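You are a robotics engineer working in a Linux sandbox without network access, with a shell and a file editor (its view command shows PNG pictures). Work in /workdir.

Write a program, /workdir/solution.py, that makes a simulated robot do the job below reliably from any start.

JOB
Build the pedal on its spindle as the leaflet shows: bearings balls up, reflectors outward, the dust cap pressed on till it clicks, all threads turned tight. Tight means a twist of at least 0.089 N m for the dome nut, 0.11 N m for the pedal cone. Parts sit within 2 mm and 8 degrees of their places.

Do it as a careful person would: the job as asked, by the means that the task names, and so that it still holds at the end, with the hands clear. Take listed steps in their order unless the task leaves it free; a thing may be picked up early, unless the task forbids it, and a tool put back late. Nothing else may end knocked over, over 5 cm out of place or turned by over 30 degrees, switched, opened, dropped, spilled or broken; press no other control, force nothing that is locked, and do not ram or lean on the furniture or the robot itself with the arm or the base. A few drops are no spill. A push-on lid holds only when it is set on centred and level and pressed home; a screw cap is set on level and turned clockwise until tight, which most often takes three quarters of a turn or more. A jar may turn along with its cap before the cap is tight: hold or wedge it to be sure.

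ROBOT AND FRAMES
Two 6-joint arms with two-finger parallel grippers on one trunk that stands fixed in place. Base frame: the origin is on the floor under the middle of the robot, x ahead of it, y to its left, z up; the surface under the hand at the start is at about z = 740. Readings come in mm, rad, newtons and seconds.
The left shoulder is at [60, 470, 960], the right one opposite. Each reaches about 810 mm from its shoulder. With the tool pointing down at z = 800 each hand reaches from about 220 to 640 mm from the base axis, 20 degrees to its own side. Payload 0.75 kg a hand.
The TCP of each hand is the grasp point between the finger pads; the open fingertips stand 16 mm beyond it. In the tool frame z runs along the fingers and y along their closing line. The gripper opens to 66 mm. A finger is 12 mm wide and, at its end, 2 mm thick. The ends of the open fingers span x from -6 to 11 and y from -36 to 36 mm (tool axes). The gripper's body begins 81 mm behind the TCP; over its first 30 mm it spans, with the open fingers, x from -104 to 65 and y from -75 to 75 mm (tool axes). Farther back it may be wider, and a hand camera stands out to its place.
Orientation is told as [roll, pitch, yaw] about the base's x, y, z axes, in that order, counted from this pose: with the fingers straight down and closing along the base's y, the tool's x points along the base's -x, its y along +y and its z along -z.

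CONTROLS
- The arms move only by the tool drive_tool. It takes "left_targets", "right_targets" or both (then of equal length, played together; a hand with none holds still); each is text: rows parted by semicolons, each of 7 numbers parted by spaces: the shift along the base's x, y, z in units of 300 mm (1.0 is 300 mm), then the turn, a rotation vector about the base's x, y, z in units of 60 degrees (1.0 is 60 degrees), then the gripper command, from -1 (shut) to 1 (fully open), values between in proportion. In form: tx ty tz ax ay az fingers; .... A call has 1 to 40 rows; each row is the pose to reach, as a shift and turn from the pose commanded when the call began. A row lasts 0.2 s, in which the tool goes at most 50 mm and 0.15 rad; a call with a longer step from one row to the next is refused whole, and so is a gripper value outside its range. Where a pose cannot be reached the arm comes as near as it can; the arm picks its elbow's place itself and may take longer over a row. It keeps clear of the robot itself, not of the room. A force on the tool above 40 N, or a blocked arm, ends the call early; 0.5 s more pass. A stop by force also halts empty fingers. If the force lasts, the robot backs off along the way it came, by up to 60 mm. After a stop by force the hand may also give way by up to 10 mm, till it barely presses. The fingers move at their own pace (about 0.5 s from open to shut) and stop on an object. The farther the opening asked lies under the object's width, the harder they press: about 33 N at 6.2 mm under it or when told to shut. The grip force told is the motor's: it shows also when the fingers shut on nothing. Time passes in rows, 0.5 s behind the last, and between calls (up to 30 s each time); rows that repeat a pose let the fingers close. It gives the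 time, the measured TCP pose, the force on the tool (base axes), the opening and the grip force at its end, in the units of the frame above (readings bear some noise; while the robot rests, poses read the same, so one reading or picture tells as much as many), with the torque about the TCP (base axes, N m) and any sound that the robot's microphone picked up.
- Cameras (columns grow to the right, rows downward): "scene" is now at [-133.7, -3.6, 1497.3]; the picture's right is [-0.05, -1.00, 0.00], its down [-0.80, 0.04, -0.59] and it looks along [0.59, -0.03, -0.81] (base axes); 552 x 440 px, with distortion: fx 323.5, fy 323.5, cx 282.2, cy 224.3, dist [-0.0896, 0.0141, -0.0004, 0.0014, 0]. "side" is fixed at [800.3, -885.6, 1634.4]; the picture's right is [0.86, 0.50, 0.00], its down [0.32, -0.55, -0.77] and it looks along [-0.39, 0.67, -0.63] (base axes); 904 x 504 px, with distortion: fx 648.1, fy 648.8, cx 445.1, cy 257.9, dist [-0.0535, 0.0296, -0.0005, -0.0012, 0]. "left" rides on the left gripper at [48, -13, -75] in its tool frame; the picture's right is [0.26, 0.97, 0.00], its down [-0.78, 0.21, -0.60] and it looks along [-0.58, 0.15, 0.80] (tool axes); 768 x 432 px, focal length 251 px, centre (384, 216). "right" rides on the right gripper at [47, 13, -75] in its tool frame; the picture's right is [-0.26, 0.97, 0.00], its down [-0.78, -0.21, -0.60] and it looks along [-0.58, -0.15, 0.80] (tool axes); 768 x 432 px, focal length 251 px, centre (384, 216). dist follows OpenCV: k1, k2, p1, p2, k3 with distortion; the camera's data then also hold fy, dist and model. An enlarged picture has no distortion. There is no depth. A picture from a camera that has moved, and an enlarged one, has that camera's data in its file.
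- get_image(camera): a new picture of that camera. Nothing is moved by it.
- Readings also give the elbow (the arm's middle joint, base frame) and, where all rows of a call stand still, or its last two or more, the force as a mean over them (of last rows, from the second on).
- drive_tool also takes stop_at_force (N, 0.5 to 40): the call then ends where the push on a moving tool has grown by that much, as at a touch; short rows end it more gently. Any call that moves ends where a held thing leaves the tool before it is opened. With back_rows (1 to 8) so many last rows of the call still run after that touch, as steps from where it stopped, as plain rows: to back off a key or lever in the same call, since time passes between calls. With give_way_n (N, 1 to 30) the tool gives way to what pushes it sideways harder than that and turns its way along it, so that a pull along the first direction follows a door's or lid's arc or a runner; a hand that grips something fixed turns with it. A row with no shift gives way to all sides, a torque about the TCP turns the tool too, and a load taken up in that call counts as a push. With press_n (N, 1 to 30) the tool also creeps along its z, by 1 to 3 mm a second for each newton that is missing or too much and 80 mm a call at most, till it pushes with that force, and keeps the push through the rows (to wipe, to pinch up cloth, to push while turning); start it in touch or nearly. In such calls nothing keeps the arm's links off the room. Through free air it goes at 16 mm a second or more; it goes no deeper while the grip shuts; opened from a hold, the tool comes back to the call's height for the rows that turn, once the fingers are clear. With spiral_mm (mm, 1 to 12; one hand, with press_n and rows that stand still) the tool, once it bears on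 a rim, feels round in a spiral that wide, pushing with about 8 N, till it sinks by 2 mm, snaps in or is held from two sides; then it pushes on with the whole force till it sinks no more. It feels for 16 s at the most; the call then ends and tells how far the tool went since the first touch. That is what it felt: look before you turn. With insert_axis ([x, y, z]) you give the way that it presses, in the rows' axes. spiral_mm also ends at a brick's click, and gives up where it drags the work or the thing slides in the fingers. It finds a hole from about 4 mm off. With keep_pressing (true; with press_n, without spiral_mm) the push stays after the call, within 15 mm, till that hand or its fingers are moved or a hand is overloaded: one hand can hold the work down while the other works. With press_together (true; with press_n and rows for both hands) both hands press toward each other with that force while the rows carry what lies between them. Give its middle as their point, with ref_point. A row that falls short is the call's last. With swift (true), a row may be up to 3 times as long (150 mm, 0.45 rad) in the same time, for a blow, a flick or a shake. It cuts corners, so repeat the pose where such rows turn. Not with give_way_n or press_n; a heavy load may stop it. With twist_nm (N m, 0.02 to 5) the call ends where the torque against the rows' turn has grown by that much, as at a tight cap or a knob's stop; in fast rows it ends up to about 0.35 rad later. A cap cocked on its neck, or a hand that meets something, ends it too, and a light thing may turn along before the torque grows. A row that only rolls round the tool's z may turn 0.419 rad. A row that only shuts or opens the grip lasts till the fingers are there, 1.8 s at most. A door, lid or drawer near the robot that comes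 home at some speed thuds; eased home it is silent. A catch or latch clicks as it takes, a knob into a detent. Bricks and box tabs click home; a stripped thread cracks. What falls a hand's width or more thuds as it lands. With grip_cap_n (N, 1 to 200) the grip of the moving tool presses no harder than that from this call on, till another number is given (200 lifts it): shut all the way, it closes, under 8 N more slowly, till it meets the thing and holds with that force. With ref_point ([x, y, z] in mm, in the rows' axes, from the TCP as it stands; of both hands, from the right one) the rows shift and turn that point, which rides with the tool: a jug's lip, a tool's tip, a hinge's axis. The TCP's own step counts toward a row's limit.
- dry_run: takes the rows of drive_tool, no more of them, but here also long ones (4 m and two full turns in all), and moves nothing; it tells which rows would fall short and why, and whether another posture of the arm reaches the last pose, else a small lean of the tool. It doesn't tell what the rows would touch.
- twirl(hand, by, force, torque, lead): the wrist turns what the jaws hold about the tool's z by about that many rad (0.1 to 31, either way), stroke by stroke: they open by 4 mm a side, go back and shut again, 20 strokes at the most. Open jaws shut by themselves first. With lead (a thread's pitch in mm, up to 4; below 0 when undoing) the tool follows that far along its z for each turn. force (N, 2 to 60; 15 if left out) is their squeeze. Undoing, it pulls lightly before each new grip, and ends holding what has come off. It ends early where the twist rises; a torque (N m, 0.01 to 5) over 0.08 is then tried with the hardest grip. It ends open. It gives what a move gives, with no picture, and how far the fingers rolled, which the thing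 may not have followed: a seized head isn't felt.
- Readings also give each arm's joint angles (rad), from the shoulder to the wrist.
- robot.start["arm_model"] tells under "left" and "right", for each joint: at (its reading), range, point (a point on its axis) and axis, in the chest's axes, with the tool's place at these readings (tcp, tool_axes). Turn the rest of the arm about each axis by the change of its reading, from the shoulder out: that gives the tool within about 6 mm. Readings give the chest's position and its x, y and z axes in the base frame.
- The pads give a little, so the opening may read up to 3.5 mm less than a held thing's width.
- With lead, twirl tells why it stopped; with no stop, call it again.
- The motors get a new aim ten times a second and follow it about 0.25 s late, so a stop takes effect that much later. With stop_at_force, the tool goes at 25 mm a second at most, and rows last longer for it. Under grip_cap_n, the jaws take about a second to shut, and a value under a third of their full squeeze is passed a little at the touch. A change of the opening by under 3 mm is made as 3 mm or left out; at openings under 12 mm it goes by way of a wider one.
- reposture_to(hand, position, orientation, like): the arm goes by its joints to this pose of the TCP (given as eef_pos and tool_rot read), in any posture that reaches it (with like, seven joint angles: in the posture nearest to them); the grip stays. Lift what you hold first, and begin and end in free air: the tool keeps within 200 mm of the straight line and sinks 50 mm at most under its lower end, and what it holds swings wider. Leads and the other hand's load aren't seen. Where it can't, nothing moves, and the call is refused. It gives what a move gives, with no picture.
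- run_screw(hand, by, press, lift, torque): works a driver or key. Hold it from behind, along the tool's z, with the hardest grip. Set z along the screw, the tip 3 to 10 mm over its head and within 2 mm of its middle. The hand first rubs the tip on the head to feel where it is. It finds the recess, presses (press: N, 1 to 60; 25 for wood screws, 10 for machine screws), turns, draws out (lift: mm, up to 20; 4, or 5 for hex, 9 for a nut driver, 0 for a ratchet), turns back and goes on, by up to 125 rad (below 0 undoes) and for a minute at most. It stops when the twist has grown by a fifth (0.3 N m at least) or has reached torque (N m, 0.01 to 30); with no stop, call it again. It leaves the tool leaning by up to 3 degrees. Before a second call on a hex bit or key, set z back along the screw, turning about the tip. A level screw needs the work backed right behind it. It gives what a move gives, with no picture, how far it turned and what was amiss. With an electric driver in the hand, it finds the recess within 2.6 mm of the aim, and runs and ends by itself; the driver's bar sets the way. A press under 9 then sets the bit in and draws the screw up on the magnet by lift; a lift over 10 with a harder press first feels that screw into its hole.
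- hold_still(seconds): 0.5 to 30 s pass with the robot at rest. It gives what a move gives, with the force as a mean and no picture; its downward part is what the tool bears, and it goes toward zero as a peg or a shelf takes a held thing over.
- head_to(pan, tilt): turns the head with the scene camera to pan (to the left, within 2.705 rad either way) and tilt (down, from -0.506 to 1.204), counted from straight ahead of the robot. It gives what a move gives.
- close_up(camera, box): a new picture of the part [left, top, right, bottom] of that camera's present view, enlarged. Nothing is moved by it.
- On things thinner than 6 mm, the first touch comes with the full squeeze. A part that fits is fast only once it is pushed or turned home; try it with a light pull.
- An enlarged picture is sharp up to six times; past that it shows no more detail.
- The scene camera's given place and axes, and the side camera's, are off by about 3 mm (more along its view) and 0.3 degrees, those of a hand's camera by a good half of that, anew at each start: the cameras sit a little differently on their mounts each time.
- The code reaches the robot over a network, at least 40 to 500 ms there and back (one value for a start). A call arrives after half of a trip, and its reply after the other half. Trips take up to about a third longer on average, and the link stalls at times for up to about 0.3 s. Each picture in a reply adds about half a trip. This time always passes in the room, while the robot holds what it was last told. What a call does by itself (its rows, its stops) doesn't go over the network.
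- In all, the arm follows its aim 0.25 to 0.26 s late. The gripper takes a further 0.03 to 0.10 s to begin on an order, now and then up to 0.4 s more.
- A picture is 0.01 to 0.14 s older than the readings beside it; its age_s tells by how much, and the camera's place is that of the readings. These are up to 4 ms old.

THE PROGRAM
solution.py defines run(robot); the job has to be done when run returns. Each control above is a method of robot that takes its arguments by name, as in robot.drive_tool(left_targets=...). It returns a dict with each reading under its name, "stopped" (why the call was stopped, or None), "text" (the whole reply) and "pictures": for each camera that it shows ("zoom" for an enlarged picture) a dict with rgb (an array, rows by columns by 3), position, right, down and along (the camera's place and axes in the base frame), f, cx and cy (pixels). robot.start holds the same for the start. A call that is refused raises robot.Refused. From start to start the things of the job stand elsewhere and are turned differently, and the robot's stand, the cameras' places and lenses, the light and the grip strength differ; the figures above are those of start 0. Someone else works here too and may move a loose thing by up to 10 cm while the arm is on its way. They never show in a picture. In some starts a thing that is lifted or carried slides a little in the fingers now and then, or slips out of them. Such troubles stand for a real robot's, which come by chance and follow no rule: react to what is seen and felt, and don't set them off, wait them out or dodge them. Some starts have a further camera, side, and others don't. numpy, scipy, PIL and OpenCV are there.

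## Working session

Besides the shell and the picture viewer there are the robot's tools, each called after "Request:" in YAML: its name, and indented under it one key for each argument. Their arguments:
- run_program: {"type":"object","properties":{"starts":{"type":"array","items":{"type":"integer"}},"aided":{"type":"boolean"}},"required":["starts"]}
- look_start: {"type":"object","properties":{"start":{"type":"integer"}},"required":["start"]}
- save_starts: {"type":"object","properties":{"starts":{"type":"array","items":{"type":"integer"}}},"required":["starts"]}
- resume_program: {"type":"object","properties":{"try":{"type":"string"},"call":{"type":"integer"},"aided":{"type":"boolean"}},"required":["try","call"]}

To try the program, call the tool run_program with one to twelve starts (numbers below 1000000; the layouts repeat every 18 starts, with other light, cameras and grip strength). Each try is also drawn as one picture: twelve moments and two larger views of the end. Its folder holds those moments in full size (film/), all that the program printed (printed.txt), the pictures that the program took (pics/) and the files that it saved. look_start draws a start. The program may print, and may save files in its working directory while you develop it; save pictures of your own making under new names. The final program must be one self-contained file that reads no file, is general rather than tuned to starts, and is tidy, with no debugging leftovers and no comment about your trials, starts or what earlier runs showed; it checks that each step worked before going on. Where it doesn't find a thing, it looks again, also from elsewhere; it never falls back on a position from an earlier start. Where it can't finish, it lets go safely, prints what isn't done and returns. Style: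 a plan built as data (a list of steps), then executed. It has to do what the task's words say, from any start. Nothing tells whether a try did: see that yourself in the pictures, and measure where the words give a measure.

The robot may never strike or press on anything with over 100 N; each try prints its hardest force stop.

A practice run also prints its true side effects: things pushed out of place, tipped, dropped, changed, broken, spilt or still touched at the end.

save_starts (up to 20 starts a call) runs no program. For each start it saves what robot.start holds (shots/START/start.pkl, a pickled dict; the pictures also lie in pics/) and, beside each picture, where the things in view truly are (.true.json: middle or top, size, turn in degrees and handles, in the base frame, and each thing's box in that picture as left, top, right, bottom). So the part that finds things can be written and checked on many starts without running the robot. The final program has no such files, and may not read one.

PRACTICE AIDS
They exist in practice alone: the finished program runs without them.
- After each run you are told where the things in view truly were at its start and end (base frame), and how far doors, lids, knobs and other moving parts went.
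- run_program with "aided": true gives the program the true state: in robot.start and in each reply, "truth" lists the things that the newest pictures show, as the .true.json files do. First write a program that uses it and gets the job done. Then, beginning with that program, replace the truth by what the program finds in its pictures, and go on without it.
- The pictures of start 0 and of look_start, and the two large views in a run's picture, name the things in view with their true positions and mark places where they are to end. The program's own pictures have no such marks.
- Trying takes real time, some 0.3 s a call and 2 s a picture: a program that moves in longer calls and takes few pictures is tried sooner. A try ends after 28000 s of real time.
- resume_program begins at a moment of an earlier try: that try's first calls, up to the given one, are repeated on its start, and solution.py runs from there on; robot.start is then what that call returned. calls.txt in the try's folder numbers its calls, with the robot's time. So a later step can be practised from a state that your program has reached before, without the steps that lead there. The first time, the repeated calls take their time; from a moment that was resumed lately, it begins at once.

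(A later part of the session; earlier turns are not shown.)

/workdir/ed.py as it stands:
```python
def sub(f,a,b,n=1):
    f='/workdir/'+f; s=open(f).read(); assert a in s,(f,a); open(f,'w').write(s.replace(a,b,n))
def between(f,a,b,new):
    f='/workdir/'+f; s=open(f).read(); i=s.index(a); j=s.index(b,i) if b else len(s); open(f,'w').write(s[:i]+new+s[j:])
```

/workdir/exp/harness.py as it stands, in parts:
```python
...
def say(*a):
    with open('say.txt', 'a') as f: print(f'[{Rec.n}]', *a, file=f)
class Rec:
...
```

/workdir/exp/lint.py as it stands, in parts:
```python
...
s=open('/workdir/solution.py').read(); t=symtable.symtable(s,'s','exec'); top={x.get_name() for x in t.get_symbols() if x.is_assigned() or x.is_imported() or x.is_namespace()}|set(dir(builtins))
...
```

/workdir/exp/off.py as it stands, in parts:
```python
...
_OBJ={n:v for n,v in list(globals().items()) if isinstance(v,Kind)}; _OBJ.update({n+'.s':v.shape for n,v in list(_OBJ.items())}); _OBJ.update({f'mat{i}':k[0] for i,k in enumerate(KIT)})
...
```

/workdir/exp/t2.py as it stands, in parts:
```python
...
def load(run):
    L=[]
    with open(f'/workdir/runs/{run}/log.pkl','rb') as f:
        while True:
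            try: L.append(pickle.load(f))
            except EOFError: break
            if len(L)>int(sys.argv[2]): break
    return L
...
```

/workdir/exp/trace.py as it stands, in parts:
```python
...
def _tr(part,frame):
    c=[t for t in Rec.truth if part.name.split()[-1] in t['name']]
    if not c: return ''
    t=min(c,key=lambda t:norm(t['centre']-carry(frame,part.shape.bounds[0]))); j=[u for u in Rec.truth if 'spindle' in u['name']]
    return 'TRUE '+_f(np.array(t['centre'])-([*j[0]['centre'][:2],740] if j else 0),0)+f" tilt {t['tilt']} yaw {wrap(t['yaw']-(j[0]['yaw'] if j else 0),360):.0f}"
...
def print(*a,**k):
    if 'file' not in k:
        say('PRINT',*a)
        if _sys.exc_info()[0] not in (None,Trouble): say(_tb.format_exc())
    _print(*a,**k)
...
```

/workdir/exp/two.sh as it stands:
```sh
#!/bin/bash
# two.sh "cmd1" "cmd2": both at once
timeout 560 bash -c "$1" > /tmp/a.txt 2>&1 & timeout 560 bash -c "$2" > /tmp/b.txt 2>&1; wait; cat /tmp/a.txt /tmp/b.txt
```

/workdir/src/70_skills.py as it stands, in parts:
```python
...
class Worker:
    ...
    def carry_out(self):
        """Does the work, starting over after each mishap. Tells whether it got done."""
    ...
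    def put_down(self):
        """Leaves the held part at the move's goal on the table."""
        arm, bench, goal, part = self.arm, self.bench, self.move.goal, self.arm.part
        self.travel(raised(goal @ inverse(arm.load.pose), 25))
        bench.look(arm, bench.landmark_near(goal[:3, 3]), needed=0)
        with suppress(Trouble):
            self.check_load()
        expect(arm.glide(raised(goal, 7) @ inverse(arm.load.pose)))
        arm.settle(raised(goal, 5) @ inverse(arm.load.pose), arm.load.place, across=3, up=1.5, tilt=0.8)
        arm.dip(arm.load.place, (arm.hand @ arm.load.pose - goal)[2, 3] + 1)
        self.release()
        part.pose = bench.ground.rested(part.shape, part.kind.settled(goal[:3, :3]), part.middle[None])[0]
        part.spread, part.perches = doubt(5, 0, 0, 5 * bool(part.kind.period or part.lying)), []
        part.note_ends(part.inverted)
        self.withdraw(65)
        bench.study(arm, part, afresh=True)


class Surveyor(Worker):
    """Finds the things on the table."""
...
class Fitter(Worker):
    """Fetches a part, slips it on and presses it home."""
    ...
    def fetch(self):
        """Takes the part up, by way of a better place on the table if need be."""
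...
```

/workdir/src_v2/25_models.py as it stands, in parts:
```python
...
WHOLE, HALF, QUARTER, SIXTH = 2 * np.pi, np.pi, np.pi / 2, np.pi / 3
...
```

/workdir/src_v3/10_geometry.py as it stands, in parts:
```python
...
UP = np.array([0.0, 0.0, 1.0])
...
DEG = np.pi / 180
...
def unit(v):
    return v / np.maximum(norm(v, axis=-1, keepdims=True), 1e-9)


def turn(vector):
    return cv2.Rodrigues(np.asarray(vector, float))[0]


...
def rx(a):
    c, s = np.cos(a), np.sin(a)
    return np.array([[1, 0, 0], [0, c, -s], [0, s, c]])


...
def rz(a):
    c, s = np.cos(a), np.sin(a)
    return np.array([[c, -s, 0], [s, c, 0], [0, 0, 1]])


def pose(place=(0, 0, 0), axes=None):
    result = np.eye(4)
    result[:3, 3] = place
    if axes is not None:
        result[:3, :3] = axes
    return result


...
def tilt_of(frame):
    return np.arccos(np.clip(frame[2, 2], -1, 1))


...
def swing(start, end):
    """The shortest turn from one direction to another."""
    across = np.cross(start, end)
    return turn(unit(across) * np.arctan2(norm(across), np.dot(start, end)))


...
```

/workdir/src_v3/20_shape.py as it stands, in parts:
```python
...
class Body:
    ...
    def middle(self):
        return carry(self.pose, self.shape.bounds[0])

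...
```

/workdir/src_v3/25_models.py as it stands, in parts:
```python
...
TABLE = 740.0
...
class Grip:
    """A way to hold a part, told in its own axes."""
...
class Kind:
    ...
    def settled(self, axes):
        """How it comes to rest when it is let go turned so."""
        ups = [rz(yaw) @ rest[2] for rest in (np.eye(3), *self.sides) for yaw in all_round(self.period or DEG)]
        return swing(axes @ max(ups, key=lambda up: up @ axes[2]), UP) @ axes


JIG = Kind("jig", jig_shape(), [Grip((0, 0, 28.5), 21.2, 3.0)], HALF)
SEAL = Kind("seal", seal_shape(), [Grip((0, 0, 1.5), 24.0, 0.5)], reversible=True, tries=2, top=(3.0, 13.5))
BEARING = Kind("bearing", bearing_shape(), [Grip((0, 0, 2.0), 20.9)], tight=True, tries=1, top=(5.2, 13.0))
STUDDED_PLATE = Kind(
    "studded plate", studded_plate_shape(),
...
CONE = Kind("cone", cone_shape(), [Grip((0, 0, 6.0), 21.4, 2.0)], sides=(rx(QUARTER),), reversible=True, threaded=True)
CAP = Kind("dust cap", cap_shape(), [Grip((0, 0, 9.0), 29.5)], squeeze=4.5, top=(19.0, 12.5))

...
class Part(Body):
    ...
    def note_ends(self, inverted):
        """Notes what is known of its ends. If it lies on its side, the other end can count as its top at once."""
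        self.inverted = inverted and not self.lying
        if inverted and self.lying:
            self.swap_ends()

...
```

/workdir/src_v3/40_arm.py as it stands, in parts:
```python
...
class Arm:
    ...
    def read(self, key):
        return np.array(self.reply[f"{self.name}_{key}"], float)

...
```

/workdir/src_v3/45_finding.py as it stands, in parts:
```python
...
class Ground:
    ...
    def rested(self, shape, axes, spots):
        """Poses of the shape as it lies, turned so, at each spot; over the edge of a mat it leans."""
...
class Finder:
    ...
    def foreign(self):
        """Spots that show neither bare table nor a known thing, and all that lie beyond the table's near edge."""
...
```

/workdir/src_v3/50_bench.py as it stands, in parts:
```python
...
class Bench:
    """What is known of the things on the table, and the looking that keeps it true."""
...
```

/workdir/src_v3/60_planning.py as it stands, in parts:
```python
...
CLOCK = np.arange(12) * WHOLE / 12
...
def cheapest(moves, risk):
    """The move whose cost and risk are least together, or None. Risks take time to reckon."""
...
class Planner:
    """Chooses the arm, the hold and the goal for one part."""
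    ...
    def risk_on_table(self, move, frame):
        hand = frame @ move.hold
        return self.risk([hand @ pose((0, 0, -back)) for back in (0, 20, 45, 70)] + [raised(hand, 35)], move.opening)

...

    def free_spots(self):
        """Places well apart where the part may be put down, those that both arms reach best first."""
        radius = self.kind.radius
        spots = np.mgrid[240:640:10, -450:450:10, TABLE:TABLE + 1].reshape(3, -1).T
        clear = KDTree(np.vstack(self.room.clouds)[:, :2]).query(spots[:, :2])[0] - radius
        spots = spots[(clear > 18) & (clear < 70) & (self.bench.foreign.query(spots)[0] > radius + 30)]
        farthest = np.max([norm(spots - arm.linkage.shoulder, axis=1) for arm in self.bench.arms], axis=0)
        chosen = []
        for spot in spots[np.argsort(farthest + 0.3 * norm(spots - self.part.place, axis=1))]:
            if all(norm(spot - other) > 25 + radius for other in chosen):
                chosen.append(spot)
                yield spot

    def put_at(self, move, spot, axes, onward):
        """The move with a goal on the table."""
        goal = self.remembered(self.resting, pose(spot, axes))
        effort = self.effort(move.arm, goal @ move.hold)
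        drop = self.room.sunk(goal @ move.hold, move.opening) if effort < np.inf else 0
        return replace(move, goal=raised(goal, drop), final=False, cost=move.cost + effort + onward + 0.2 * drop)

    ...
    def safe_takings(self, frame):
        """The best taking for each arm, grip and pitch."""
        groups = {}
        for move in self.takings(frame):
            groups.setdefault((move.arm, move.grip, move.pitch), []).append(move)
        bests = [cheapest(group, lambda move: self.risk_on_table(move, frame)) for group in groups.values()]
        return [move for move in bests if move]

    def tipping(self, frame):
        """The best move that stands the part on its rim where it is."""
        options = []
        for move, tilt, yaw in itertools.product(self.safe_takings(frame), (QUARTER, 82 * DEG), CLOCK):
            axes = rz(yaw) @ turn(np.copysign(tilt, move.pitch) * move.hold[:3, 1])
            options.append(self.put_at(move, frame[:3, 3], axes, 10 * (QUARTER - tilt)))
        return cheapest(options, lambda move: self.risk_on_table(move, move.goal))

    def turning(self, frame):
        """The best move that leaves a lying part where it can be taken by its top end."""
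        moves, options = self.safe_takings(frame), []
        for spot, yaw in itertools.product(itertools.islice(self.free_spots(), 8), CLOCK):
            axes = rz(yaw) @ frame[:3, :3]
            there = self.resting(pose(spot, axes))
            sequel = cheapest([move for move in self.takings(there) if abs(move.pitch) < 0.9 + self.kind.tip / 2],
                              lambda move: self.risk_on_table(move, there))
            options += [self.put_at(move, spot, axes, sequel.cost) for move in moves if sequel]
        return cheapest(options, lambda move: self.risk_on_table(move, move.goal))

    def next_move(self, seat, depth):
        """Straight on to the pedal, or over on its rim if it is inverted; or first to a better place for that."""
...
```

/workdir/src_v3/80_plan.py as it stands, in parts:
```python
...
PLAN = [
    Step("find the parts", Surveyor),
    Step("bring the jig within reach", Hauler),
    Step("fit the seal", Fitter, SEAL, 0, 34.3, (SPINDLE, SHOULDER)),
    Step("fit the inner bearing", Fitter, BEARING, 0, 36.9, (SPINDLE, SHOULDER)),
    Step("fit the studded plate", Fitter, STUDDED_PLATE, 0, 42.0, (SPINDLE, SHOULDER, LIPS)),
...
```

View /workdir/v/m.png

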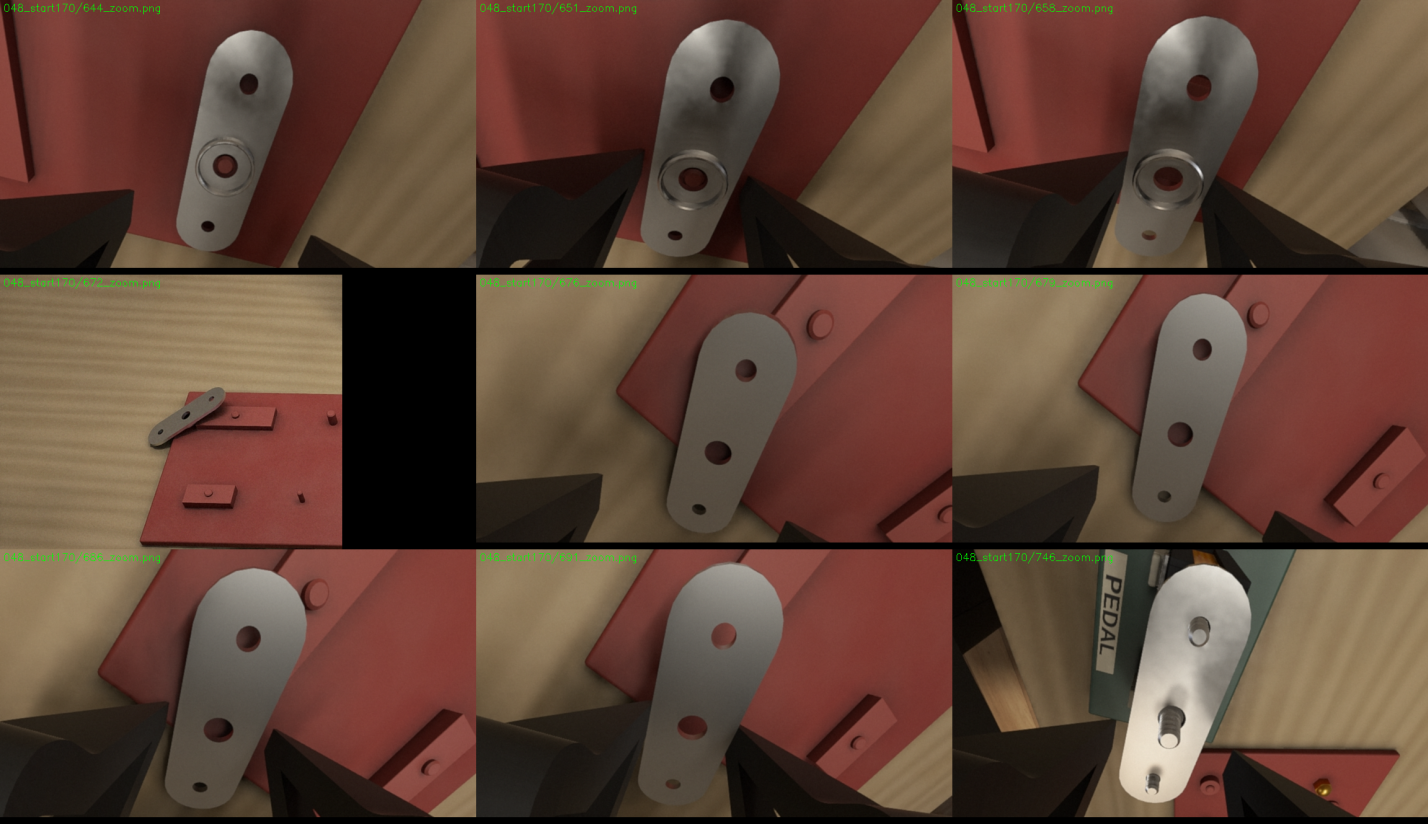

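```bash
cd /workdir && for r in 041 043 044 047 048; do grep -H -E "left the|swung|sit right" runs/${r}_*/printed.txt | grep -v "^.*\[" | cut -c6-110 | uniq | head -12; done; cat exp/dr.py | head -20; for r in 047_start146 043_start105 047_start142; do echo $r; sed -n '/===== 10/,/===== 11/p' runs/$r/say.txt | head -22 | cut -c1-190; done
```

```text
041_start64/printed.txt:fit the second reflector: stopped in row 7 (right hand): the held thing left the 
041_start66/printed.txt:fit the seal: stopped in row 2 (right hand): the held thing left the tool; the co
041_start68/printed.txt:fit the second washer: the washer does not sit right in the fingers
041_start69/printed.txt:fit the barrel: stopped in row 8 (left hand): the held thing left the tool; the c
041_start69/printed.txt:fit the second tread block: stopped in row 12 (left hand): the held thing left th
041_start70/printed.txt:fit the inner bearing: the bearing left the fingers
041_start70/printed.txt:fit the inner bearing: stopped in row 9 (right hand): the held thing left the too
041_start70/printed.txt:press on the dust cap: the dust cap left the fingers
043_start93/printed.txt:fit the studded plate: stopped in row 1 (left hand): the held thing left the tool
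043_start99/printed.txt:fit the second tread block: stopped in row 5 (left hand): the held thing left the
043_start99/printed.txt:screw on the cone: the cone left the fingers
047_start146/printed.txt:fit the outer plate: stopped in row 5 (left hand): the held thing left the tool;
048_start170/printed.txt:fit the outer plate: stopped in row 7 (left hand): the held thing left the tool;
"dr.py NNN: the outcome of each injected drop"
import sys,re,glob
for d in sorted(glob.glob(f'/workdir/runs/{sys.argv[1]}*')):
    cur=None
    for l in open(d+'/say.txt'):
        if 'DROPPED' in l: cur=[re.sub(r'NOTE DROPPED |row |from ','',l.strip()),0,'']
        elif cur and 'RECOVER' in l: cur[1]+=1
        elif 'RESULT' in l:
            if cur and (cur[1]>1 or 'False' in l or len(sys.argv)>2): print(d[-2:],cur[0],'rec',cur[1],*l.split()[-2:])
            cur=None
047_start146
[540] ===== 10 fit the outer plate real 846 cpu 51
[540] PLAN outer plate: left w31.4 pitch10 pick lean10 az-106 put lean10 az-114 at [316 -8 851] final=True cost 0.8 cpu 0.1
[541]   bands [0.0 -3.5 1.8 1.2 -1.7 0.8 0.4 2.1 0.1 -1.0 -1.1 -1.0]
[542]   travel [508 294 838] miss [-0 0 -1 -0 0 0] cpu 0.0
[544]  look mat 0.80 [-1.1 -0.2 1.6 -0.2 -0.3 0.3]
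[544]   refit outer plate 0.96 [-0.8 -0.3 0.3 0.2 -0.1 0.3]
[545]   glide [0.7 -0.6 1.2 0.1 -0.1 -0.1] F [2 -0 5] 39.1
[547]  look mat 0.77 [-0.2 0.4 -0.6 -0.1 0.2 -0.1]
[547]   refit outer plate 0.94 [-0.1 -0.0 -0.1 -0.1 -0.1 -0.0]
[548]   settle 1 [0.9 -0.0 -0.6 0.1 -0.3 -0.1]
[549]   glide [1.4 0.2 -0.6 0.3 -0.1 -0.1] F [2 -0 5] 39.1
[551]  look mat 0.73 [-0.0 -0.1 -0.8 0.1 -0.0 -0.0]
[551]   refit outer plate 0.93 [0.1 0.3 -0.0 -0.1 -0.0 0.0]
[552]   settle 1 [0.3 0.1 0.1 -0.1 0.2 0.1]
[553]   fingers 22.4 -> 30.2 25.8N [0.1 0.1 -0.0 0.1 -0.0 -0.0]
[554]   glide [-0.4 -0.4 2.1 -0.0 -0.0 0.1] F [-1 1 -9] 30.2
[555]   inhand outer plate 0.91 [-0.5 -0.0 -0.1 0.3 -0.1 0.0] at [4.2 -0.0 13.7]
[556]   ! drive_tool stopped in row 5 (left hand): the held thing left the tool; the commanded pose is now the measured one
[556] TROUBLE stopped in row 5 (left hand): the held thing left the tool; the commanded pose is now the measured one
[556] PRINT fit the outer plate: stopped in row 5 (left hand): the held thing left the tool; the commanded pose is now the measured one
[556] RECOVER 1 TRUE [189 294 22] tilt 0 yaw -172
[557]   fingers 39.4 -> 39.1 0.0N [-0.5 0.2 0.0 0.0 0.2 -0.0]
043_start105
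[665] ===== 10 fit the outer plate real 1037 cpu 114
[665] PLAN outer plate: left w31.4 pitch-5 pick lean-5 az-85 put lean-5 az-19 at [346 142 851] final=True cost 2.7 cpu 0.1
[666]   bands [-0.0 -8.9 3.3 -0.4 0.6 -0.7 0.7 -2.1 -0.1 -0.5 -0.8 -0.4]
[667]   travel [249 441 837] miss [-2 0 -0 0 0 -0] cpu 0.0
[669]  look mat 0.81 [-0.6 0.2 0.6 0.3 -0.2 -0.4]
[669]   refit outer plate 0.97 [-0.3 -0.6 1.8 0.1 -0.0 0.5]
[670]   glide [-0.6 -0.5 -4.6 -0.3 0.1 -0.1] F [3 0 8] 39.6
[672]  look mat 0.83 [-0.4 0.5 -0.2 0.1 0.4 -0.4]
[672]   refit outer plate 0.96 [-0.0 0.1 0.1 0.2 0.1 -0.5]
[683]   settle 11 [-0.6 0.5 -2.5 0.7 -0.7 0.3]
[684]   glide [-0.3 2.5 -19.3 0.8 -0.8 0.5] F [4 1 7] 39.6
[686]  look mat 0.82 [0.3 0.1 -0.1 0.1 0.1 -0.1]
[686]   refit outer plate 0.95 [0.1 0.1 0.1 0.1 0.1 -0.1]
[698]   settle 12 [-0.0 3.2 -19.6 0.8 -0.8 0.7]
[699]   fingers 22.4 -> 22.6 0.0N [3.3 -1.1 19.6 0.4 0.8 -0.0]
[699] TROUBLE the fingers missed the outer plate
[699] PRINT fit the outer plate: the fingers missed the outer plate
[699] RECOVER 1 TRUE [-100 307 22] tilt 0 yaw 113
[700]   fingers 39.4 -> 39.6 0.1N [4.7 -0.8 20.6 0.1 0.7 -0.0]
[701]   travel [300 480 1010] miss [-19 5 -25 -2 1 -0] cpu 0.0
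[702]   bands [-0.9 -28.0 -17.5 -3.2 10.5 2.7 1.9 14.0 2.8 3.9 1.6 2.4]
[708] TRACK [0 0 0] [0 0 0] [0 0 0] jig at [346 142] 161 [([347.0, 144.0], 162.0)] [0.17, 0.17, 0.42, 0.31, 0.59, 0.8]
047_start142
[521] ===== 10 fit the outer plate real 807 cpu 49
[521] PLAN outer plate: left w31.4 pitch10 pick lean10 az85 put lean10 az-143 at [307 -24 851] final=True cost 1.2 cpu 0.1
[522]   bands [-0.6 -0.8 -1.0 -0.2 0.4 0.1 0.7 4.0 2.9 -0.4 -0.2 -0.6]
[523]   travel [304 255 838] miss [3 -0 2 0 -0 0] cpu 0.0
[525]  look mat 0.87 [0.5 1.1 -0.2 0.0 0.3 0.4]
[525]   refit outer plate 0.94 [-0.1 0.1 0.9 -0.0 0.1 0.2]
[526]   glide [0.7 0.2 -0.4 -0.3 -0.1 0.3] F [1 -2 5] 39.3
[528]  look mat 0.79 [0.7 -0.3 -0.0 0.0 0.2 -0.0]
[528]   refit outer plate 0.92 [0.3 -0.5 0.3 -0.1 0.2 -0.0]
[528]   settle 0 [0.4 0.3 -2.1 -0.4 -0.1 0.3]
[529]   glide [-0.2 1.2 0.7 -0.2 0.1 0.0] F [0 -2 6] 39.3
[531]  look mat 0.72 [0.3 -0.3 0.3 -0.1 0.0 0.1]
[531]   refit outer plate 0.90 [0.4 -0.2 0.2 -0.0 0.2 0.0]
[532]   settle 1 [-0.4 -0.1 0.7 -0.3 0.1 -0.2]
[533]   fingers 22.4 -> 30.2 26.7N [0.1 0.0 -0.2 -0.0 0.0 0.1]
[534]   glide [-0.6 -0.2 -0.1 -0.0 0.1 -0.3] F [-0 1 -10] 30.2
[535]   inhand outer plate 0.88 [0.2 0.0 0.3 -0.2 0.0 0.3] at [4.9 0.0 13.3]
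[536]   travel [305 -25 905] miss [-1 -1 -1 -0 0 0] cpu 0.1
[538]  look jig 0.82 [-0.7 -0.1 -0.9 0.4 -0.4 -0.3]
[538]   inhand outer plate 0.88 [0.0 -0.0 -0.1 0.5 -0.1 -0.2] at [5.0 -0.0 13.2]
[538]   refit studded plate 0.67 [-0.0 0.0 -0.0 -0.0 -0.0 -1.7]
[538]   >> off seat [0.1 0.6 40.4 0.3 -0.5 1.4] gates [18.0, 11.6] TRUE [0 1 154] tilt 1 yaw 179
```

```bash
cd /workdir && for f in runs/04[1256]_*/say.txt; do awk -v f=$f '/=====/{s=$0} /RECOVER/{for(i=1;i<=NF;i++) if($i=="tilt" && $(i+1)>60 && (s ~ /bearing|outer plate|cap/)) print substr(f,6,12), substr(s,index(s,"=")+6,24), $0}' $f | head -4; done | cut -c1-150; cat exp/e13.py; cat exp/off.py; cat exp/pv.py; cat exp/e12.py
```

```text
042_start73/ 10 fit the outer plate r [1477] RECOVER 1 TRUE [28 32 41] tilt 166 yaw 2
042_start73/ 10 fit the outer plate r [1507] RECOVER 2 TRUE [28 32 41] tilt 166 yaw 2
042_start73/ 10 fit the outer plate r [1519] RECOVER 3 TRUE [28 32 41] tilt 166 yaw 2
042_start73/ 10 fit the outer plate r [1610] RECOVER 4 TRUE [28 32 41] tilt 166 yaw 2
046_start127 15 fit the outer bearing [1734] RECOVER 1 TRUE [44 -156 18] tilt 133 yaw 77
# drop test
_rng=np.random.default_rng(START); _D={'on':False}
_follow=Arm.follow
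def _dropping(arm,path,*a,**k):
    if not(_D['on'] and arm.load and len(path)>3 and not a and not k): return _follow(arm,path,*a,**k)
    if _D['skip']: _D['skip']-=1; return _follow(arm,path)
    _D['on']=False; n=int(_rng.integers(1,len(path)+1)); o=arm.opening
    _follow(arm,path[:n]); arm.drive([arm.command],opening=arm.gap+5); arm.drive([arm.command],opening=o); arm.take_over()
    say('NOTE DROPPED',arm.load.name,f'row {n}/{len(path)} from',_f(arm.hand[:3,3],0)); return 'test drop'
Arm.follow=_dropping
class _Trial(Fitter):
    def work(s):
        if not s.arm.load: s.fetch()
        s.travel(raised(s.bench.jig.pose@s.site,s.step.depth+22)@inverse(s.arm.load.pose)); s.inspect()
        if s.step.kind is not CAP: s.unload()
_run=run
def run(robot):
    robot=Rec(robot); b=Bench(robot); failed=set()
    try:
        for i,step in enumerate(PLAN):
            if i in(14,) or (i in(8,9) and i-2 in failed) or (4 in failed and 4<i<13) or (10 in failed and i in(11,12)): continue
            _D.update(on=i>12 or i>1 and _rng.random()<0.4,skip=int(_rng.random()<0.85))
            ok=(_Trial if i>12 else step.worker)(b,step).carry_out(); say('NOTE RESULT',i,step.title,ok,Rec.n-Rec.since)
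            if not ok: failed.add(i)
    except Exception: say(_tb.format_exc())
"offline access to the dumps with the current src"
import os; os.environ["OPENBLAS_NUM_THREADS"]="1"
import sys; sys.path.insert(0,'/workdir/exp')
exec(open('/workdir/exp/dev.py').read())
from rp import Replay
K6=np.array([1,1,1,57.3,57.3,57.3])
_OBJ={n:v for n,v in list(globals().items()) if isinstance(v,Kind)}; _OBJ.update({n+'.s':v.shape for n,v in list(_OBJ.items())}); _OBJ.update({f'mat{i}':k[0] for i,k in enumerate(KIT)})
_R={}
def undump(path):
    if not path.startswith('/'): path='/workdir/dumps/'+path
    run=path.split('/')[-2]; n=int(os.path.basename(path)[:4])
    if run not in _R: _R.clear(); _R[run]=Replay(run)
    robot=_R[run]; robot.n=n
    class U(pickle.Unpickler):
        def persistent_load(s,n): return robot if n=='robot' else _OBJ.get(n) or globals()[n]
    w,a,k=U(open(path,'rb')).load()
    return w,a,k,robot
def truth(robot,word,n=None):
    n=n or robot.n
    for m in range(n,-1,-1):
        t=[t for t in robot.L.get(m,{}).get('truth',[]) if word in t['name']]
        if t: return m,t
class _Trial(Fitter): pass
Part.snags=[]
Part.phantoms=[]
"pv.py RUN n1 n2 ... : montage of the logged pictures"
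from rp import *
import numpy as np
R=Replay(sys.argv[1]); ims=[]
for n in map(int,sys.argv[2:]):
    for c,p in R.reply(n)['pictures'].items():
        im=cv2.resize(p['rgb'][...,::-1].copy(),(640,360),interpolation=cv2.INTER_AREA); cv2.putText(im,f'{n} {c}',(5,20),0,0.6,(0,255,0),1); ims.append(im)
ims+=[0*ims[0]]*(len(ims)%2)
cv2.imwrite('/workdir/v/m.png',np.vstack([np.hstack(ims[k:k+2]) for k in range(0,len(ims),2)]))
def run(robot):
    robot=Rec(robot); path,*last=open('/workdir/exp/snap.txt').read().split(); b,tag=restore(robot,path)
    try:
        for step in PLAN[tag:int(last[0])+1 if last else None]:
            if not step.worker(b,step).carry_out(): break
    except Exception: say(_tb.format_exc())
```

```bash
cd /workdir && cat exp/harness.py | cut -c1-260; sed -n '1,30p' exp/trace.py | cut -c1-240; grep -n "_wrap(" exp/trace.py | cut -c1-60
```

```text
# ================= development harness
import os as _os, pickle as _pickle, time as _time, sys as _sys
START = int(_os.getcwd().split('start')[-1]) if 'start' in _os.getcwd() else -1
_T0 = _time.time()
np.set_printoptions(suppress=True, linewidth=200, precision=2)
cv2.setNumThreads(1)
def say(*a):
    with open('say.txt', 'a') as f: print(f'[{Rec.n}]', *a, file=f)
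class Rec:
    n = since = 0
    truth = []
    def __init__(s, robot):
        s._r = robot; s.start = robot.start; s.Refused = robot.Refused; s._rec('start', {}, robot.start)
    def _rec(s, name, kw, r):
        e = {k: v for k, v in r.items() if k != 'pictures'}; e.update(call=name, kw=kw, n=Rec.n, real=_time.time() - _T0, cpu=_time.process_time())
        e['pics'] = {c: {**{k: v for k, v in p.items() if k != 'rgb'}, 'png': cv2.imencode('.jpg', p['rgb'], [cv2.IMWRITE_JPEG_QUALITY, 93, cv2.IMWRITE_JPEG_SAMPLING_FACTOR, cv2.IMWRITE_JPEG_SAMPLING_FACTOR_444])[1]} for c, p in r.get('pictures', {}).items()}
        if 'truth' in r: Rec.truth = r['truth']
        with open('log.pkl', 'ab') as f: _pickle.dump(e, f)
    def __getattr__(s, name):
        def call(**kw):
            if _os.path.exists('STOP') or _os.path.exists('/workdir/STOP'): raise KeyError('stopped by hand')
            if _time.time() - _T0 > 10000 or Rec.n - Rec.since > 750: raise KeyError('out of real time')
            r = getattr(s._r, name)(**kw); Rec.n += 1; s._rec(name, kw, r)
            odd = [l for l in r['text'].split('\n') if not l.startswith(('left', 'right', 'time_s', 'chest', 'head', 'stops so far'))] if name not in ('get_image', 'close_up') else []
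            if odd: say('  !', name, ' | '.join(odd)[:400])
            return r
        return call

# ---- tracing (development only)
import traceback as _tb
def wrap(angle, period=2 * np.pi): return (angle + period / 2) % period - period / 2
K6=np.array([1,1,1,57.3,57.3,57.3])
def _f(v,n=1): return '['+' '.join(f'{x:.{n}f}' for x in np.ravel(v))+']'
def _hs(h): return f"lean{np.degrees(np.arccos(min(1,-h[2,2])))*(1 if h[2,0]<=0 else -1):.0f} az{np.degrees(np.arctan2(-h[0,1],h[1,1])):.0f}"
def _tr(part,frame):
    c=[t for t in Rec.truth if part.name.split()[-1] in t['name']]
    if not c: return ''
    t=min(c,key=lambda t:norm(t['centre']-carry(frame,part.shape.bounds[0]))); j=[u for u in Rec.truth if 'spindle' in u['name']]
    return 'TRUE '+_f(np.array(t['centre'])-([*j[0]['centre'][:2],740] if j else 0),0)+f" tilt {t['tilt']} yaw {wrap(t['yaw']-(j[0]['yaw'] if j else 0),360):.0f}"
def _wrap(cls,name,before=None,after=None):
    fn=getattr(cls,name)
    def w(self,*a,**k):
        st=before(self,*a,**k) if before else None
        r=fn(self,*a,**k)
        if after: after(self,r,st,*a,**k)
        return r
    setattr(cls,name,w)
def _draw(sight,bodies,others,tag,k=-1):
    p=sight.pictures[k]; im=cv2.cvtColor(p.rgb,cv2.COLOR_RGB2BGR)
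    for b in bodies:
        for u in sight.samples(b,p,[*bodies,*others])[1]: cv2.circle(im,tuple(int(v) for v in np.round(u*16)),14,(0,255,0),-1,cv2.LINE_AA,4)
    _os.makedirs('ov',exist_ok=True); cv2.imwrite(f'ov/{Rec.n:04d}_{tag}.jpg',im,[1,80])
def _look(b,sight,h0,arm,anchor,*a,**k):
    say(f' look {anchor.name or "mat"} {anchor.support:.2f}',_f(difference(arm.hand,h0)*K6)); _draw(sight,[anchor],b.bodies(),'w',0)
_wrap(Bench,'look',lambda b,arm,*a,**k:arm.hand,_look)
def _refit(b,r,st,sight,part,*a,**k):
    say(f'  refit {part.name} {r.support:.2f}',_f(difference(r.pose,part.pose)*K6)); _draw(sight,[r],b.bodies(part),'r')
13:def _wrap(cls,name,before=None,after=None):
28:_wrap(Bench,'look',lambda b,arm,*a,**k:arm.hand,_look)
31:_wrap(Bench,'refit',None,_refit)
34:_wrap(Bench,'match',None,_match)
43:for _n in('next_move','towing','putting_away','dragging')
44:_wrap(Arm,'settle',lambda *a,**k:Rec.n,lambda arm,r,n,goa
45:_wrap(Arm,'glide',None,lambda arm,r,n,goal,*a,**k:say('  
46:_wrap(Arm,'set_fingers',lambda arm,*a,**k:arm.hand,lambda
47:_wrap(Fitter,'inspect',None,lambda w,seat,st,*a,**k:say('
48:_wrap(Worker,'travel',lambda *a:_time.process_time(),lamb
49:_wrap(Arm,'go_home',None,lambda arm,r,st:say('  bands',_f
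50:_wrap(Fitter,'unseated',None,lambda w,r,st,h:say(f'  SEAT
51:_wrap(Fitter,'push_down',None,lambda w,r,st,goal,*a:say('
52:_wrap(Arm,'roll',None,lambda arm,r,st,angle,*a,**k:say(f'
71:_wrap(Worker,'carry_out',lambda w:snapshot(w.bench,PLAN.i
72:_wrap(Fitter,'recover',lambda w,a:say('RECOVER',a,_tr(w.p
73:_wrap(Worker,'put_down',lambda w:w.arm.part,lambda w,r,pa
76:_wrap(Finder,'refine',None,lambda f,r,st,*a,**k:_SUP.appe
77:_wrap(Bench,'track_landmarks',lambda b:[_SUP.clear()]and[
84:_wrap(Screwer,'turn_home',None,lambda w,r,st:say('  NOTE 
85:_wrap(Screwer,'stroke',None,lambda w,r,st:say('  stroke',
86:_wrap(Screwer,'tighten',None,lambda w,r,st:say('  NOTE ti
```

```bash
cd /workdir && cat > _e.py <<'EOF'
from ed import *
f='src/25_models.py'
sub(f,'''        return swing(axes @ max(ups, key=lambda up: up @ axes[2]), UP) @ axes
''','''        return swing(axes @ max(ups, key=lambda up: up @ axes[2]), UP) @ axes

    def fall(self, axes):
        """How far its middle goes if it is too thin to stay on its rim, and is let go leaning over so."""
        topples = axes[2, 2] < 0 and not self.sides
        return topples * self.radius * (1 + axes[2, 2]) * unit(axes[:, 2] * (1, 1, 0))
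''')
sub(f,'''[Grip((0, 0, 9.0), 29.5)], squeeze''','''[Grip((0, 0, 9.0), 29.5)], sides=(rx(QUARTER),), squeeze''')
f='src/60_planning.py'
between(f,'''    def free_spots(self):''','''        farthest = ''','''    def clearance(self, spots):
        """How far the part would keep from everything at these spots, however it is turned."""
        return KDTree(np.vstack(self.room.clouds)[:, :2]).query(spots[..., :2])[0] - self.kind.radius

    def free_spots(self):
        """Places well apart where the part may be put down, those that both arms reach best first."""
        radius = self.kind.radius
        spots = np.mgrid[240:640:10, -450:450:10, TABLE:TABLE + 1].reshape(3, -1).T
        clear = self.clearance(spots)
        spots = spots[(clear > 18) & (clear < 70) & (self.bench.foreign.query(spots)[0] > radius + 30)]
''')
between(f,'''    def tipping(self, frame):''','''    def turning(''','''    def tipping(self, frame):
        """The best move that stands the part on its rim where it is. A thin one is turned farther, to topple over."""
        spot, options = frame[:3, 3], []
        tilts = DEG * np.array([90, 82] if self.kind.sides else [115, 107, 100])
        moves = self.safe_takings(frame) if self.kind.sides or self.clearance(spot) > 8 else []
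        for move, tilt, yaw in itertools.product(moves, tilts, CLOCK):
            axes = rz(yaw) @ turn(np.copysign(tilt, move.pitch) * move.hold[:3, 1])
            options.append(self.put_at(move, spot - self.kind.fall(axes), axes, 10 * (tilts[0] - tilt)))
        return cheapest(options, lambda move: self.risk_on_table(move, move.goal))

''')
f='src/70_skills.py'
sub(f,'''        part.pose = bench.ground.rested(part.shape, part.kind.settled(goal[:3, :3]), part.middle[None])[0]
''','''        fall = part.kind.fall(goal[:3, :3])
        part.pose = bench.ground.rested(part.shape, part.kind.settled(goal[:3, :3]), (part.middle + fall)[None])[0]
''')
sub(f,'''        part.note_ends(part.inverted)
''','''        part.note_ends(part.inverted and not fall.any())
''')
EOF
python3 _e.py && cat > exp/e14.py <<'EOF'
# flip test
class _Done(Exception): pass
class _Flip(Fitter):
    def work(s):
        try: s.fetch()
        except _Done: pass
    def pick(s,part,lift):
        if s.move.final: say('NOTE STATE',part.name,_tr(part,part.pose)); raise _Done
        return super().pick(part,lift)
def run(robot):
    robot=Rec(robot); b=Bench(robot)
    try:
        Surveyor(b,PLAN[0]).carry_out()
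        for i in (10,3,17):
            for k in range(FLIPS):
                w=_Flip(b,PLAN[i]); w.part.inverted=True; say('NOTE RESULT',i,k,w.carry_out())
    except Exception: say(_tb.format_exc())
FLIPS=2
EOF
./build.sh exp/trace.py exp/e14.py; cat exp/dev.py; sed -n '53,75p' exp/trace.py | cut -c1-250
```

```text
2912 solution.py
import sys,glob,os,pickle,json,time
sys.path.insert(0,'/workdir/exp')
from ld import *
for _f in sorted(glob.glob('/workdir/src/[0-9]*.py')): exec(compile(open(_f).read(),_f,'exec'))
np.set_printoptions(suppress=True,linewidth=170,precision=2)
def draw(sight,bodies,k=0,others=(),scale=1,gamma=1.0):
    p=sight.pictures[k]; im=cv2.cvtColor(p.rgb,cv2.COLOR_RGB2BGR)
    if gamma!=1: im=(255*(im/255.)**gamma).astype(np.uint8)
    im=cv2.resize(im,None,fx=scale,fy=scale,interpolation=cv2.INTER_CUBIC)
    for b in bodies:
        P,px,n,w,_=sight.samples(b,p,[*bodies,*others])
        for u in px: cv2.circle(im,tuple(int(v) for v in np.round(((u+.5)*scale-.5)*16)),16,(0,255,0),-1,cv2.LINE_AA,4)
    return im
def tile(ims,out,cols=2,labels=None):
    h=max(i.shape[0] for i in ims); w=max(i.shape[1] for i in ims); rows=(len(ims)+cols-1)//cols
    M=np.zeros((rows*h,cols*w,3),np.uint8)
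    for k,i in enumerate(ims):
        i=i.copy()
        if labels: cv2.putText(i,str(labels[k]),(5,18),0,0.55,(0,255,255),1)
        M[(k//cols)*h:(k//cols)*h+i.shape[0],(k%cols)*w:(k%cols)*w+i.shape[1]]=i
    cv2.imwrite('/workdir/v/'+out+'.png',M)
def lookat(p,pose_,centre,yaw,size,res=4):
    "orthophoto of the level z=centre[2]"
    g=np.mgrid[-size[1]/2:size[1]/2:1/res,-size[0]/2:size[0]/2:1/res]
    P=carry(upright(*centre,yaw),np.dstack([g[1],-g[0],0*g[0]]))
    return cv2.cvtColor(cv2.remap(p.rgb,p.project(carry(inverse(pose_),P)).astype(np.float32),None,cv2.INTER_CUBIC),cv2.COLOR_RGB2BGR)
MOUNT={'left':np.array([[0.2559, -0.7759, -0.5766, 46.821], [0.9667, 0.2053, 0.1527, -12.9257], [-0.0001, -0.5965, 0.8026, -75.7129], [0.0, 0.0, 0.0, 1.0]]),
'right':np.array([[-0.2559, -0.7759, -0.5766, 47.4625], [0.9667, -0.2053, -0.1527, 12.1135], [0.0001, -0.5965, 0.8026, -74.6591], [0.0, 0.0, 0.0, 1.0]])}
def toolpose(st,h): return pose(st[h+'_eef_pos'],Rotation.from_euler('xyz',st[h+'_tool_rot']).as_matrix()@TOOL_DOWN)
_FS={s:finger_shape(s) for s in(1,-1)}
def riders(h,gap,M=None): return [Body(_FS[s],inverse(MOUNT[h] if M is None else M)@pose((0,s*gap/2,0))) for s in(1,-1)]

FSH={'pedal spindle':jig_shape,'blue seal':seal_shape,'pedal bearing':bearing_shape,'studded end plate':studded_plate_shape,'pedal barrel':barrel_shape,'rubber tread block':block_shape,'amber reflector':reflector_shape,'outer end plate':outer_plate_shape,'pedal washer':washer_shape,'dome nut':nut_shape,'pedal cone':cone_shape}
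def shot_truth(s):
    out={}
    for f in glob.glob(f'/workdir/shots/{s}/pics/*.true.json'):
        for t in json.load(open(f))['things']: out[(t['name'],tuple(t['centre']))]=t
    return list(out.values())
RUNS={int(os.path.basename(d).split('start')[1])%18:os.path.basename(d) for d in glob.glob('/workdir/runs/01[012]_start*')}
def hand_views(L):
    "(hand, state entry, [picture dicts]) for each arm stand"
    out=[];st=L[0]
    for e in L[1:]:
        if 'left_eef_pos' in e: st=e
        if e['pics'] and e['kw'].get('camera') in('left','right'):
            if out and out[-1][1] is st and out[-1][0]==e['kw']['camera']: out[-1][2].append(e)
            else: out.append((e['kw']['camera'],st,[e]))
    return out
def _trouble(self,msg): Exception.__init__(self,msg); say('TROUBLE',msg)
Trouble.__init__=_trouble
class _P(_pickle.Pickler):
    def persistent_id(s,o):
        if isinstance(o,Rec): return 'robot'
        if isinstance(o,type) and globals().get(o.__name__) is o and o.__module__==Body.__module__: return o.__name__
        return _IDS.get(id(o))
_OBJ={n:v for n,v in list(globals().items()) if isinstance(v,Kind)}; _OBJ.update({n+'.s':v.shape for n,v in list(_OBJ.items())}); _OBJ.update({f'mat{i}':k[0] for i,k in enumerate(KIT)}); _IDS={id(v):n for n,v in _OBJ.items()}
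def snapshot(bench,tag):
    Rec.since=Rec.n
    for l in [bench.lens]+[a.lens for a in bench.arms]: l.rgb=l.light=l.tensor=None
    for a in bench.arms: a.reply={k:v for k,v in a.reply.items() if k!='pictures'}
    with open(f'snap_{Rec.n}.pkl','wb') as f: _P(f).dump((bench,tag,Rec.n))
    say(f'===== {tag} {PLAN[tag].title} real {_time.time()-_T0:.0f} cpu {_time.process_time():.0f}')
def restore(robot,path):
    class U(_pickle.Unpickler):
        def persistent_load(s,n): return robot if n=='robot' else _OBJ.get(n) or globals()[n]
    bench,tag,Rec.n=U(open('/workdir/runs/'+path,'rb')).load(); return bench,tag
_wrap(Worker,'carry_out',lambda w:snapshot(w.bench,PLAN.index(w.step)))
_wrap(Fitter,'recover',lambda w,a:say('RECOVER',a,_tr(w.part,w.part.pose)))
_wrap(Worker,'put_down',lambda w:w.arm.part,lambda w,r,part:say('  PUT',_f(part.place,0),f'tilt {tilt_of(part.pose)/DEG:.0f}',_tr(part,part.pose)))
def _track(b,r,st): say('TRACK',*[_f(difference(l.pose,p)[[0,1,5]]*[1,1,57.3],0) for l,p in zip([b.jig,*b.ground.mats],st)],'jig at',_f(b.jig.place[:2],0),f'{yaw_of(b.jig.pose)/DEG:.0f}',[(t['centre'][:2],t['yaw']) for t in Rec.truth if 'spindle' in 
_SUP=[]
```

```bash
cd /workdir/exp && cat > t1.py <<'EOF'
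exec(open('/workdir/exp/off.py').read())
def snap(path):
    class U(pickle.Unpickler):
        def persistent_load(s,n): return None if n=='robot' else _OBJ.get(n) or globals()[n]
    return U(open('/workdir/runs/'+path,'rb')).load()
def _hs(h): return f"lean{np.degrees(np.arccos(min(1,-h[2,2])))*(1 if h[2,0]<=0 else -1):.0f} az{np.degrees(np.arctan2(-h[0,1],h[1,1])):.0f}"
if __name__=='__main__':
  for run in sys.argv[1:]:
    S={}
    for f in glob.glob(f'/workdir/runs/{run}/snap_*.pkl'):
        b,tag,n=snap(f[14:]); S[tag]=b
    for i in(10,15,17):
        b=S[i]; st=PLAN[i]; part=Fitter(b,st).part; part.inverted=True
        for k in range(4):
            t=time.time()
            try: m=Planner(b,part).next_move(b.jig.pose@st.seat,st.depth)
            except Trouble as e: print(run,i,e,time.time()-t); break
            print(run[-3:],part.name,m.arm.name,f'pitch {m.pitch/DEG:.0f}',_hs(part.pose@m.hold),'->',_hs(m.goal@m.hold),f'tilt {tilt_of(m.goal)/DEG:.0f}',m.goal[:3,3].round(),m.final,f'cost {m.cost:.1f} {time.time()-t:.1f}s')
            if m.final: break
            part.pose=m.goal; fall=part.kind.fall(m.goal[:3,:3])
            part.pose=b.ground.rested(part.shape,part.kind.settled(m.goal[:3,:3]),(part.middle+fall)[None])[0]; part.note_ends(part.inverted and not fall.any())
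EOF
./two.sh "python3 t1.py 047_start142 047_start146" "python3 t1.py 047_start149 047_start155"
```

```text
142 outer plate left pitch -5 lean-5 az-95 -> lean-5 az-90 tilt 0 [510. 340. 743.] False cost 12.7 6.1s
142 outer plate left pitch 50 lean50 az-90 -> lean-50 az90 tilt 100 [510. 299. 787.] False cost 9.6 0.1s
142 outer plate left pitch -5 lean-5 az-90 -> lean-5 az-143 tilt 0 [307. -24. 851.] True cost 2.3 0.1s
142 bearing right pitch -10 lean-10 az28 -> lean-10 az30 tilt 0 [ 370. -310.  752.] False cost 20.8 17.3s
142 bearing right pitch -40 lean-40 az-45 -> lean60 az135 tilt 100 [ 363. -303.  760.] False cost 17.9 18.3s
142 bearing right pitch 0 lean0 az30 -> lean0 az67 tilt 0 [307. -24. 855.] True cost 1.2 0.4s
142 dust cap right pitch -40 lean-40 az75 -> lean50 az-75 tilt 90 [ 374. -261.  763.] False cost 6.0 0.3s
142 dust cap right pitch -60 lean33 az105 -> lean-60 az-53 tilt 0 [307. -24. 855.] True cost 6.0 0.3s
146 outer plate left pitch -5 lean-5 az-106 -> lean-5 az-90 tilt 0 [490. 420. 743.] False cost 12.7 6.5s
146 outer plate left pitch 50 lean50 az-90 -> lean-50 az90 tilt 100 [490. 379. 787.] False cost 9.6 0.1s
146 outer plate left pitch -10 lean-10 az-90 -> lean-10 az66 tilt 0 [316.  -8. 851.] True cost 2.1 0.1s
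146 bearing right pitch -10 lean-10 az34 -> lean-10 az15 tilt 0 [ 380. -300.  752.] False cost 21.8 16.0s
146 bearing right pitch 60 lean60 az90 -> lean-40 az-90 tilt 100 [ 380. -290.  760.] False cost 18.9 16.0s
146 bearing right pitch 0 lean0 az30 -> lean0 az66 tilt 0 [316.  -8. 855.] True cost 1.1 0.4s
146 dust cap right pitch -40 lean-40 az-60 -> lean50 az90 tilt 90 [ 482. -176.  764.] False cost 6.4 0.3s
146 dust cap right pitch -60 lean33 az-90 -> lean-60 az-39 tilt 0 [316.  -8. 855.] True cost 6.6 0.1s
149 outer plate left pitch -10 lean-10 az-81 -> lean-24 az90 tilt 14 [580. 130. 752.] False cost 14.9 4.4s
149 outer plate left pitch 50 lean50 az-90 -> lean-50 az90 tilt 100 [580.  90. 787.] False cost 10.5 0.1s
149 outer plate left pitch 20 lean20 az-90 -> lean20 az-22 tilt 0 [432. 105. 851.] True cost 4.1 0.0s
149 bearing right pitch 10 lean10 az28 -> lean-4 az-15 tilt 14 [ 520. -200.  752.] False cost 20.6 13.5s
149 bearing right pitch -40 lean-40 az-90 -> lean60 az90 tilt 100 [ 520. -190.  760.] False cost 17.2 13.7s
149 bearing right pitch 0 lean-0 az30 -> lean0 az-30 tilt 0 [360.   0. 740.] False cost 5.2 3.2s
149 bearing left pitch 0 lean0 az-90 -> lean0 az-52 tilt 0 [432. 105. 855.] True cost 1.2 0.4s
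149 dust cap right pitch -30 lean-30 az-120 -> lean52 az-0 tilt 82 [599. -70. 764.] False cost 7.9 0.2s
149 dust cap right pitch 100 lean31 az-0 -> lean60 az-0 tilt 40 [445.   0. 749.] False cost 17.6 2.5s
149 dust cap left pitch -20 lean-20 az-165 -> lean-20 az-157 tilt 0 [432. 105. 855.] True cost 3.6 0.7s
155 outer plate left pitch -10 lean-10 az-92 -> lean4 az-90 tilt 14 [580. 340. 752.] False cost 13.3 6.5s
155 outer plate left pitch 50 lean50 az-90 -> lean-50 az90 tilt 100 [580. 300. 787.] False cost 9.9 0.1s
155 outer plate left pitch 10 lean10 az-90 -> lean10 az-30 tilt 0 [311.  47. 851.] True cost 2.1 0.1s
047_start155 15 no way to take the bearing was found 16.852468252182007
155 dust cap right pitch -30 lean-30 az-75 -> lean52 az105 tilt 82 [439. -57. 763.] False cost 7.0 0.3s
155 dust cap left pitch -60 lean33 az-75 -> lean-60 az30 tilt 0 [311.  47. 855.] True cost 7.0 3.9s
```

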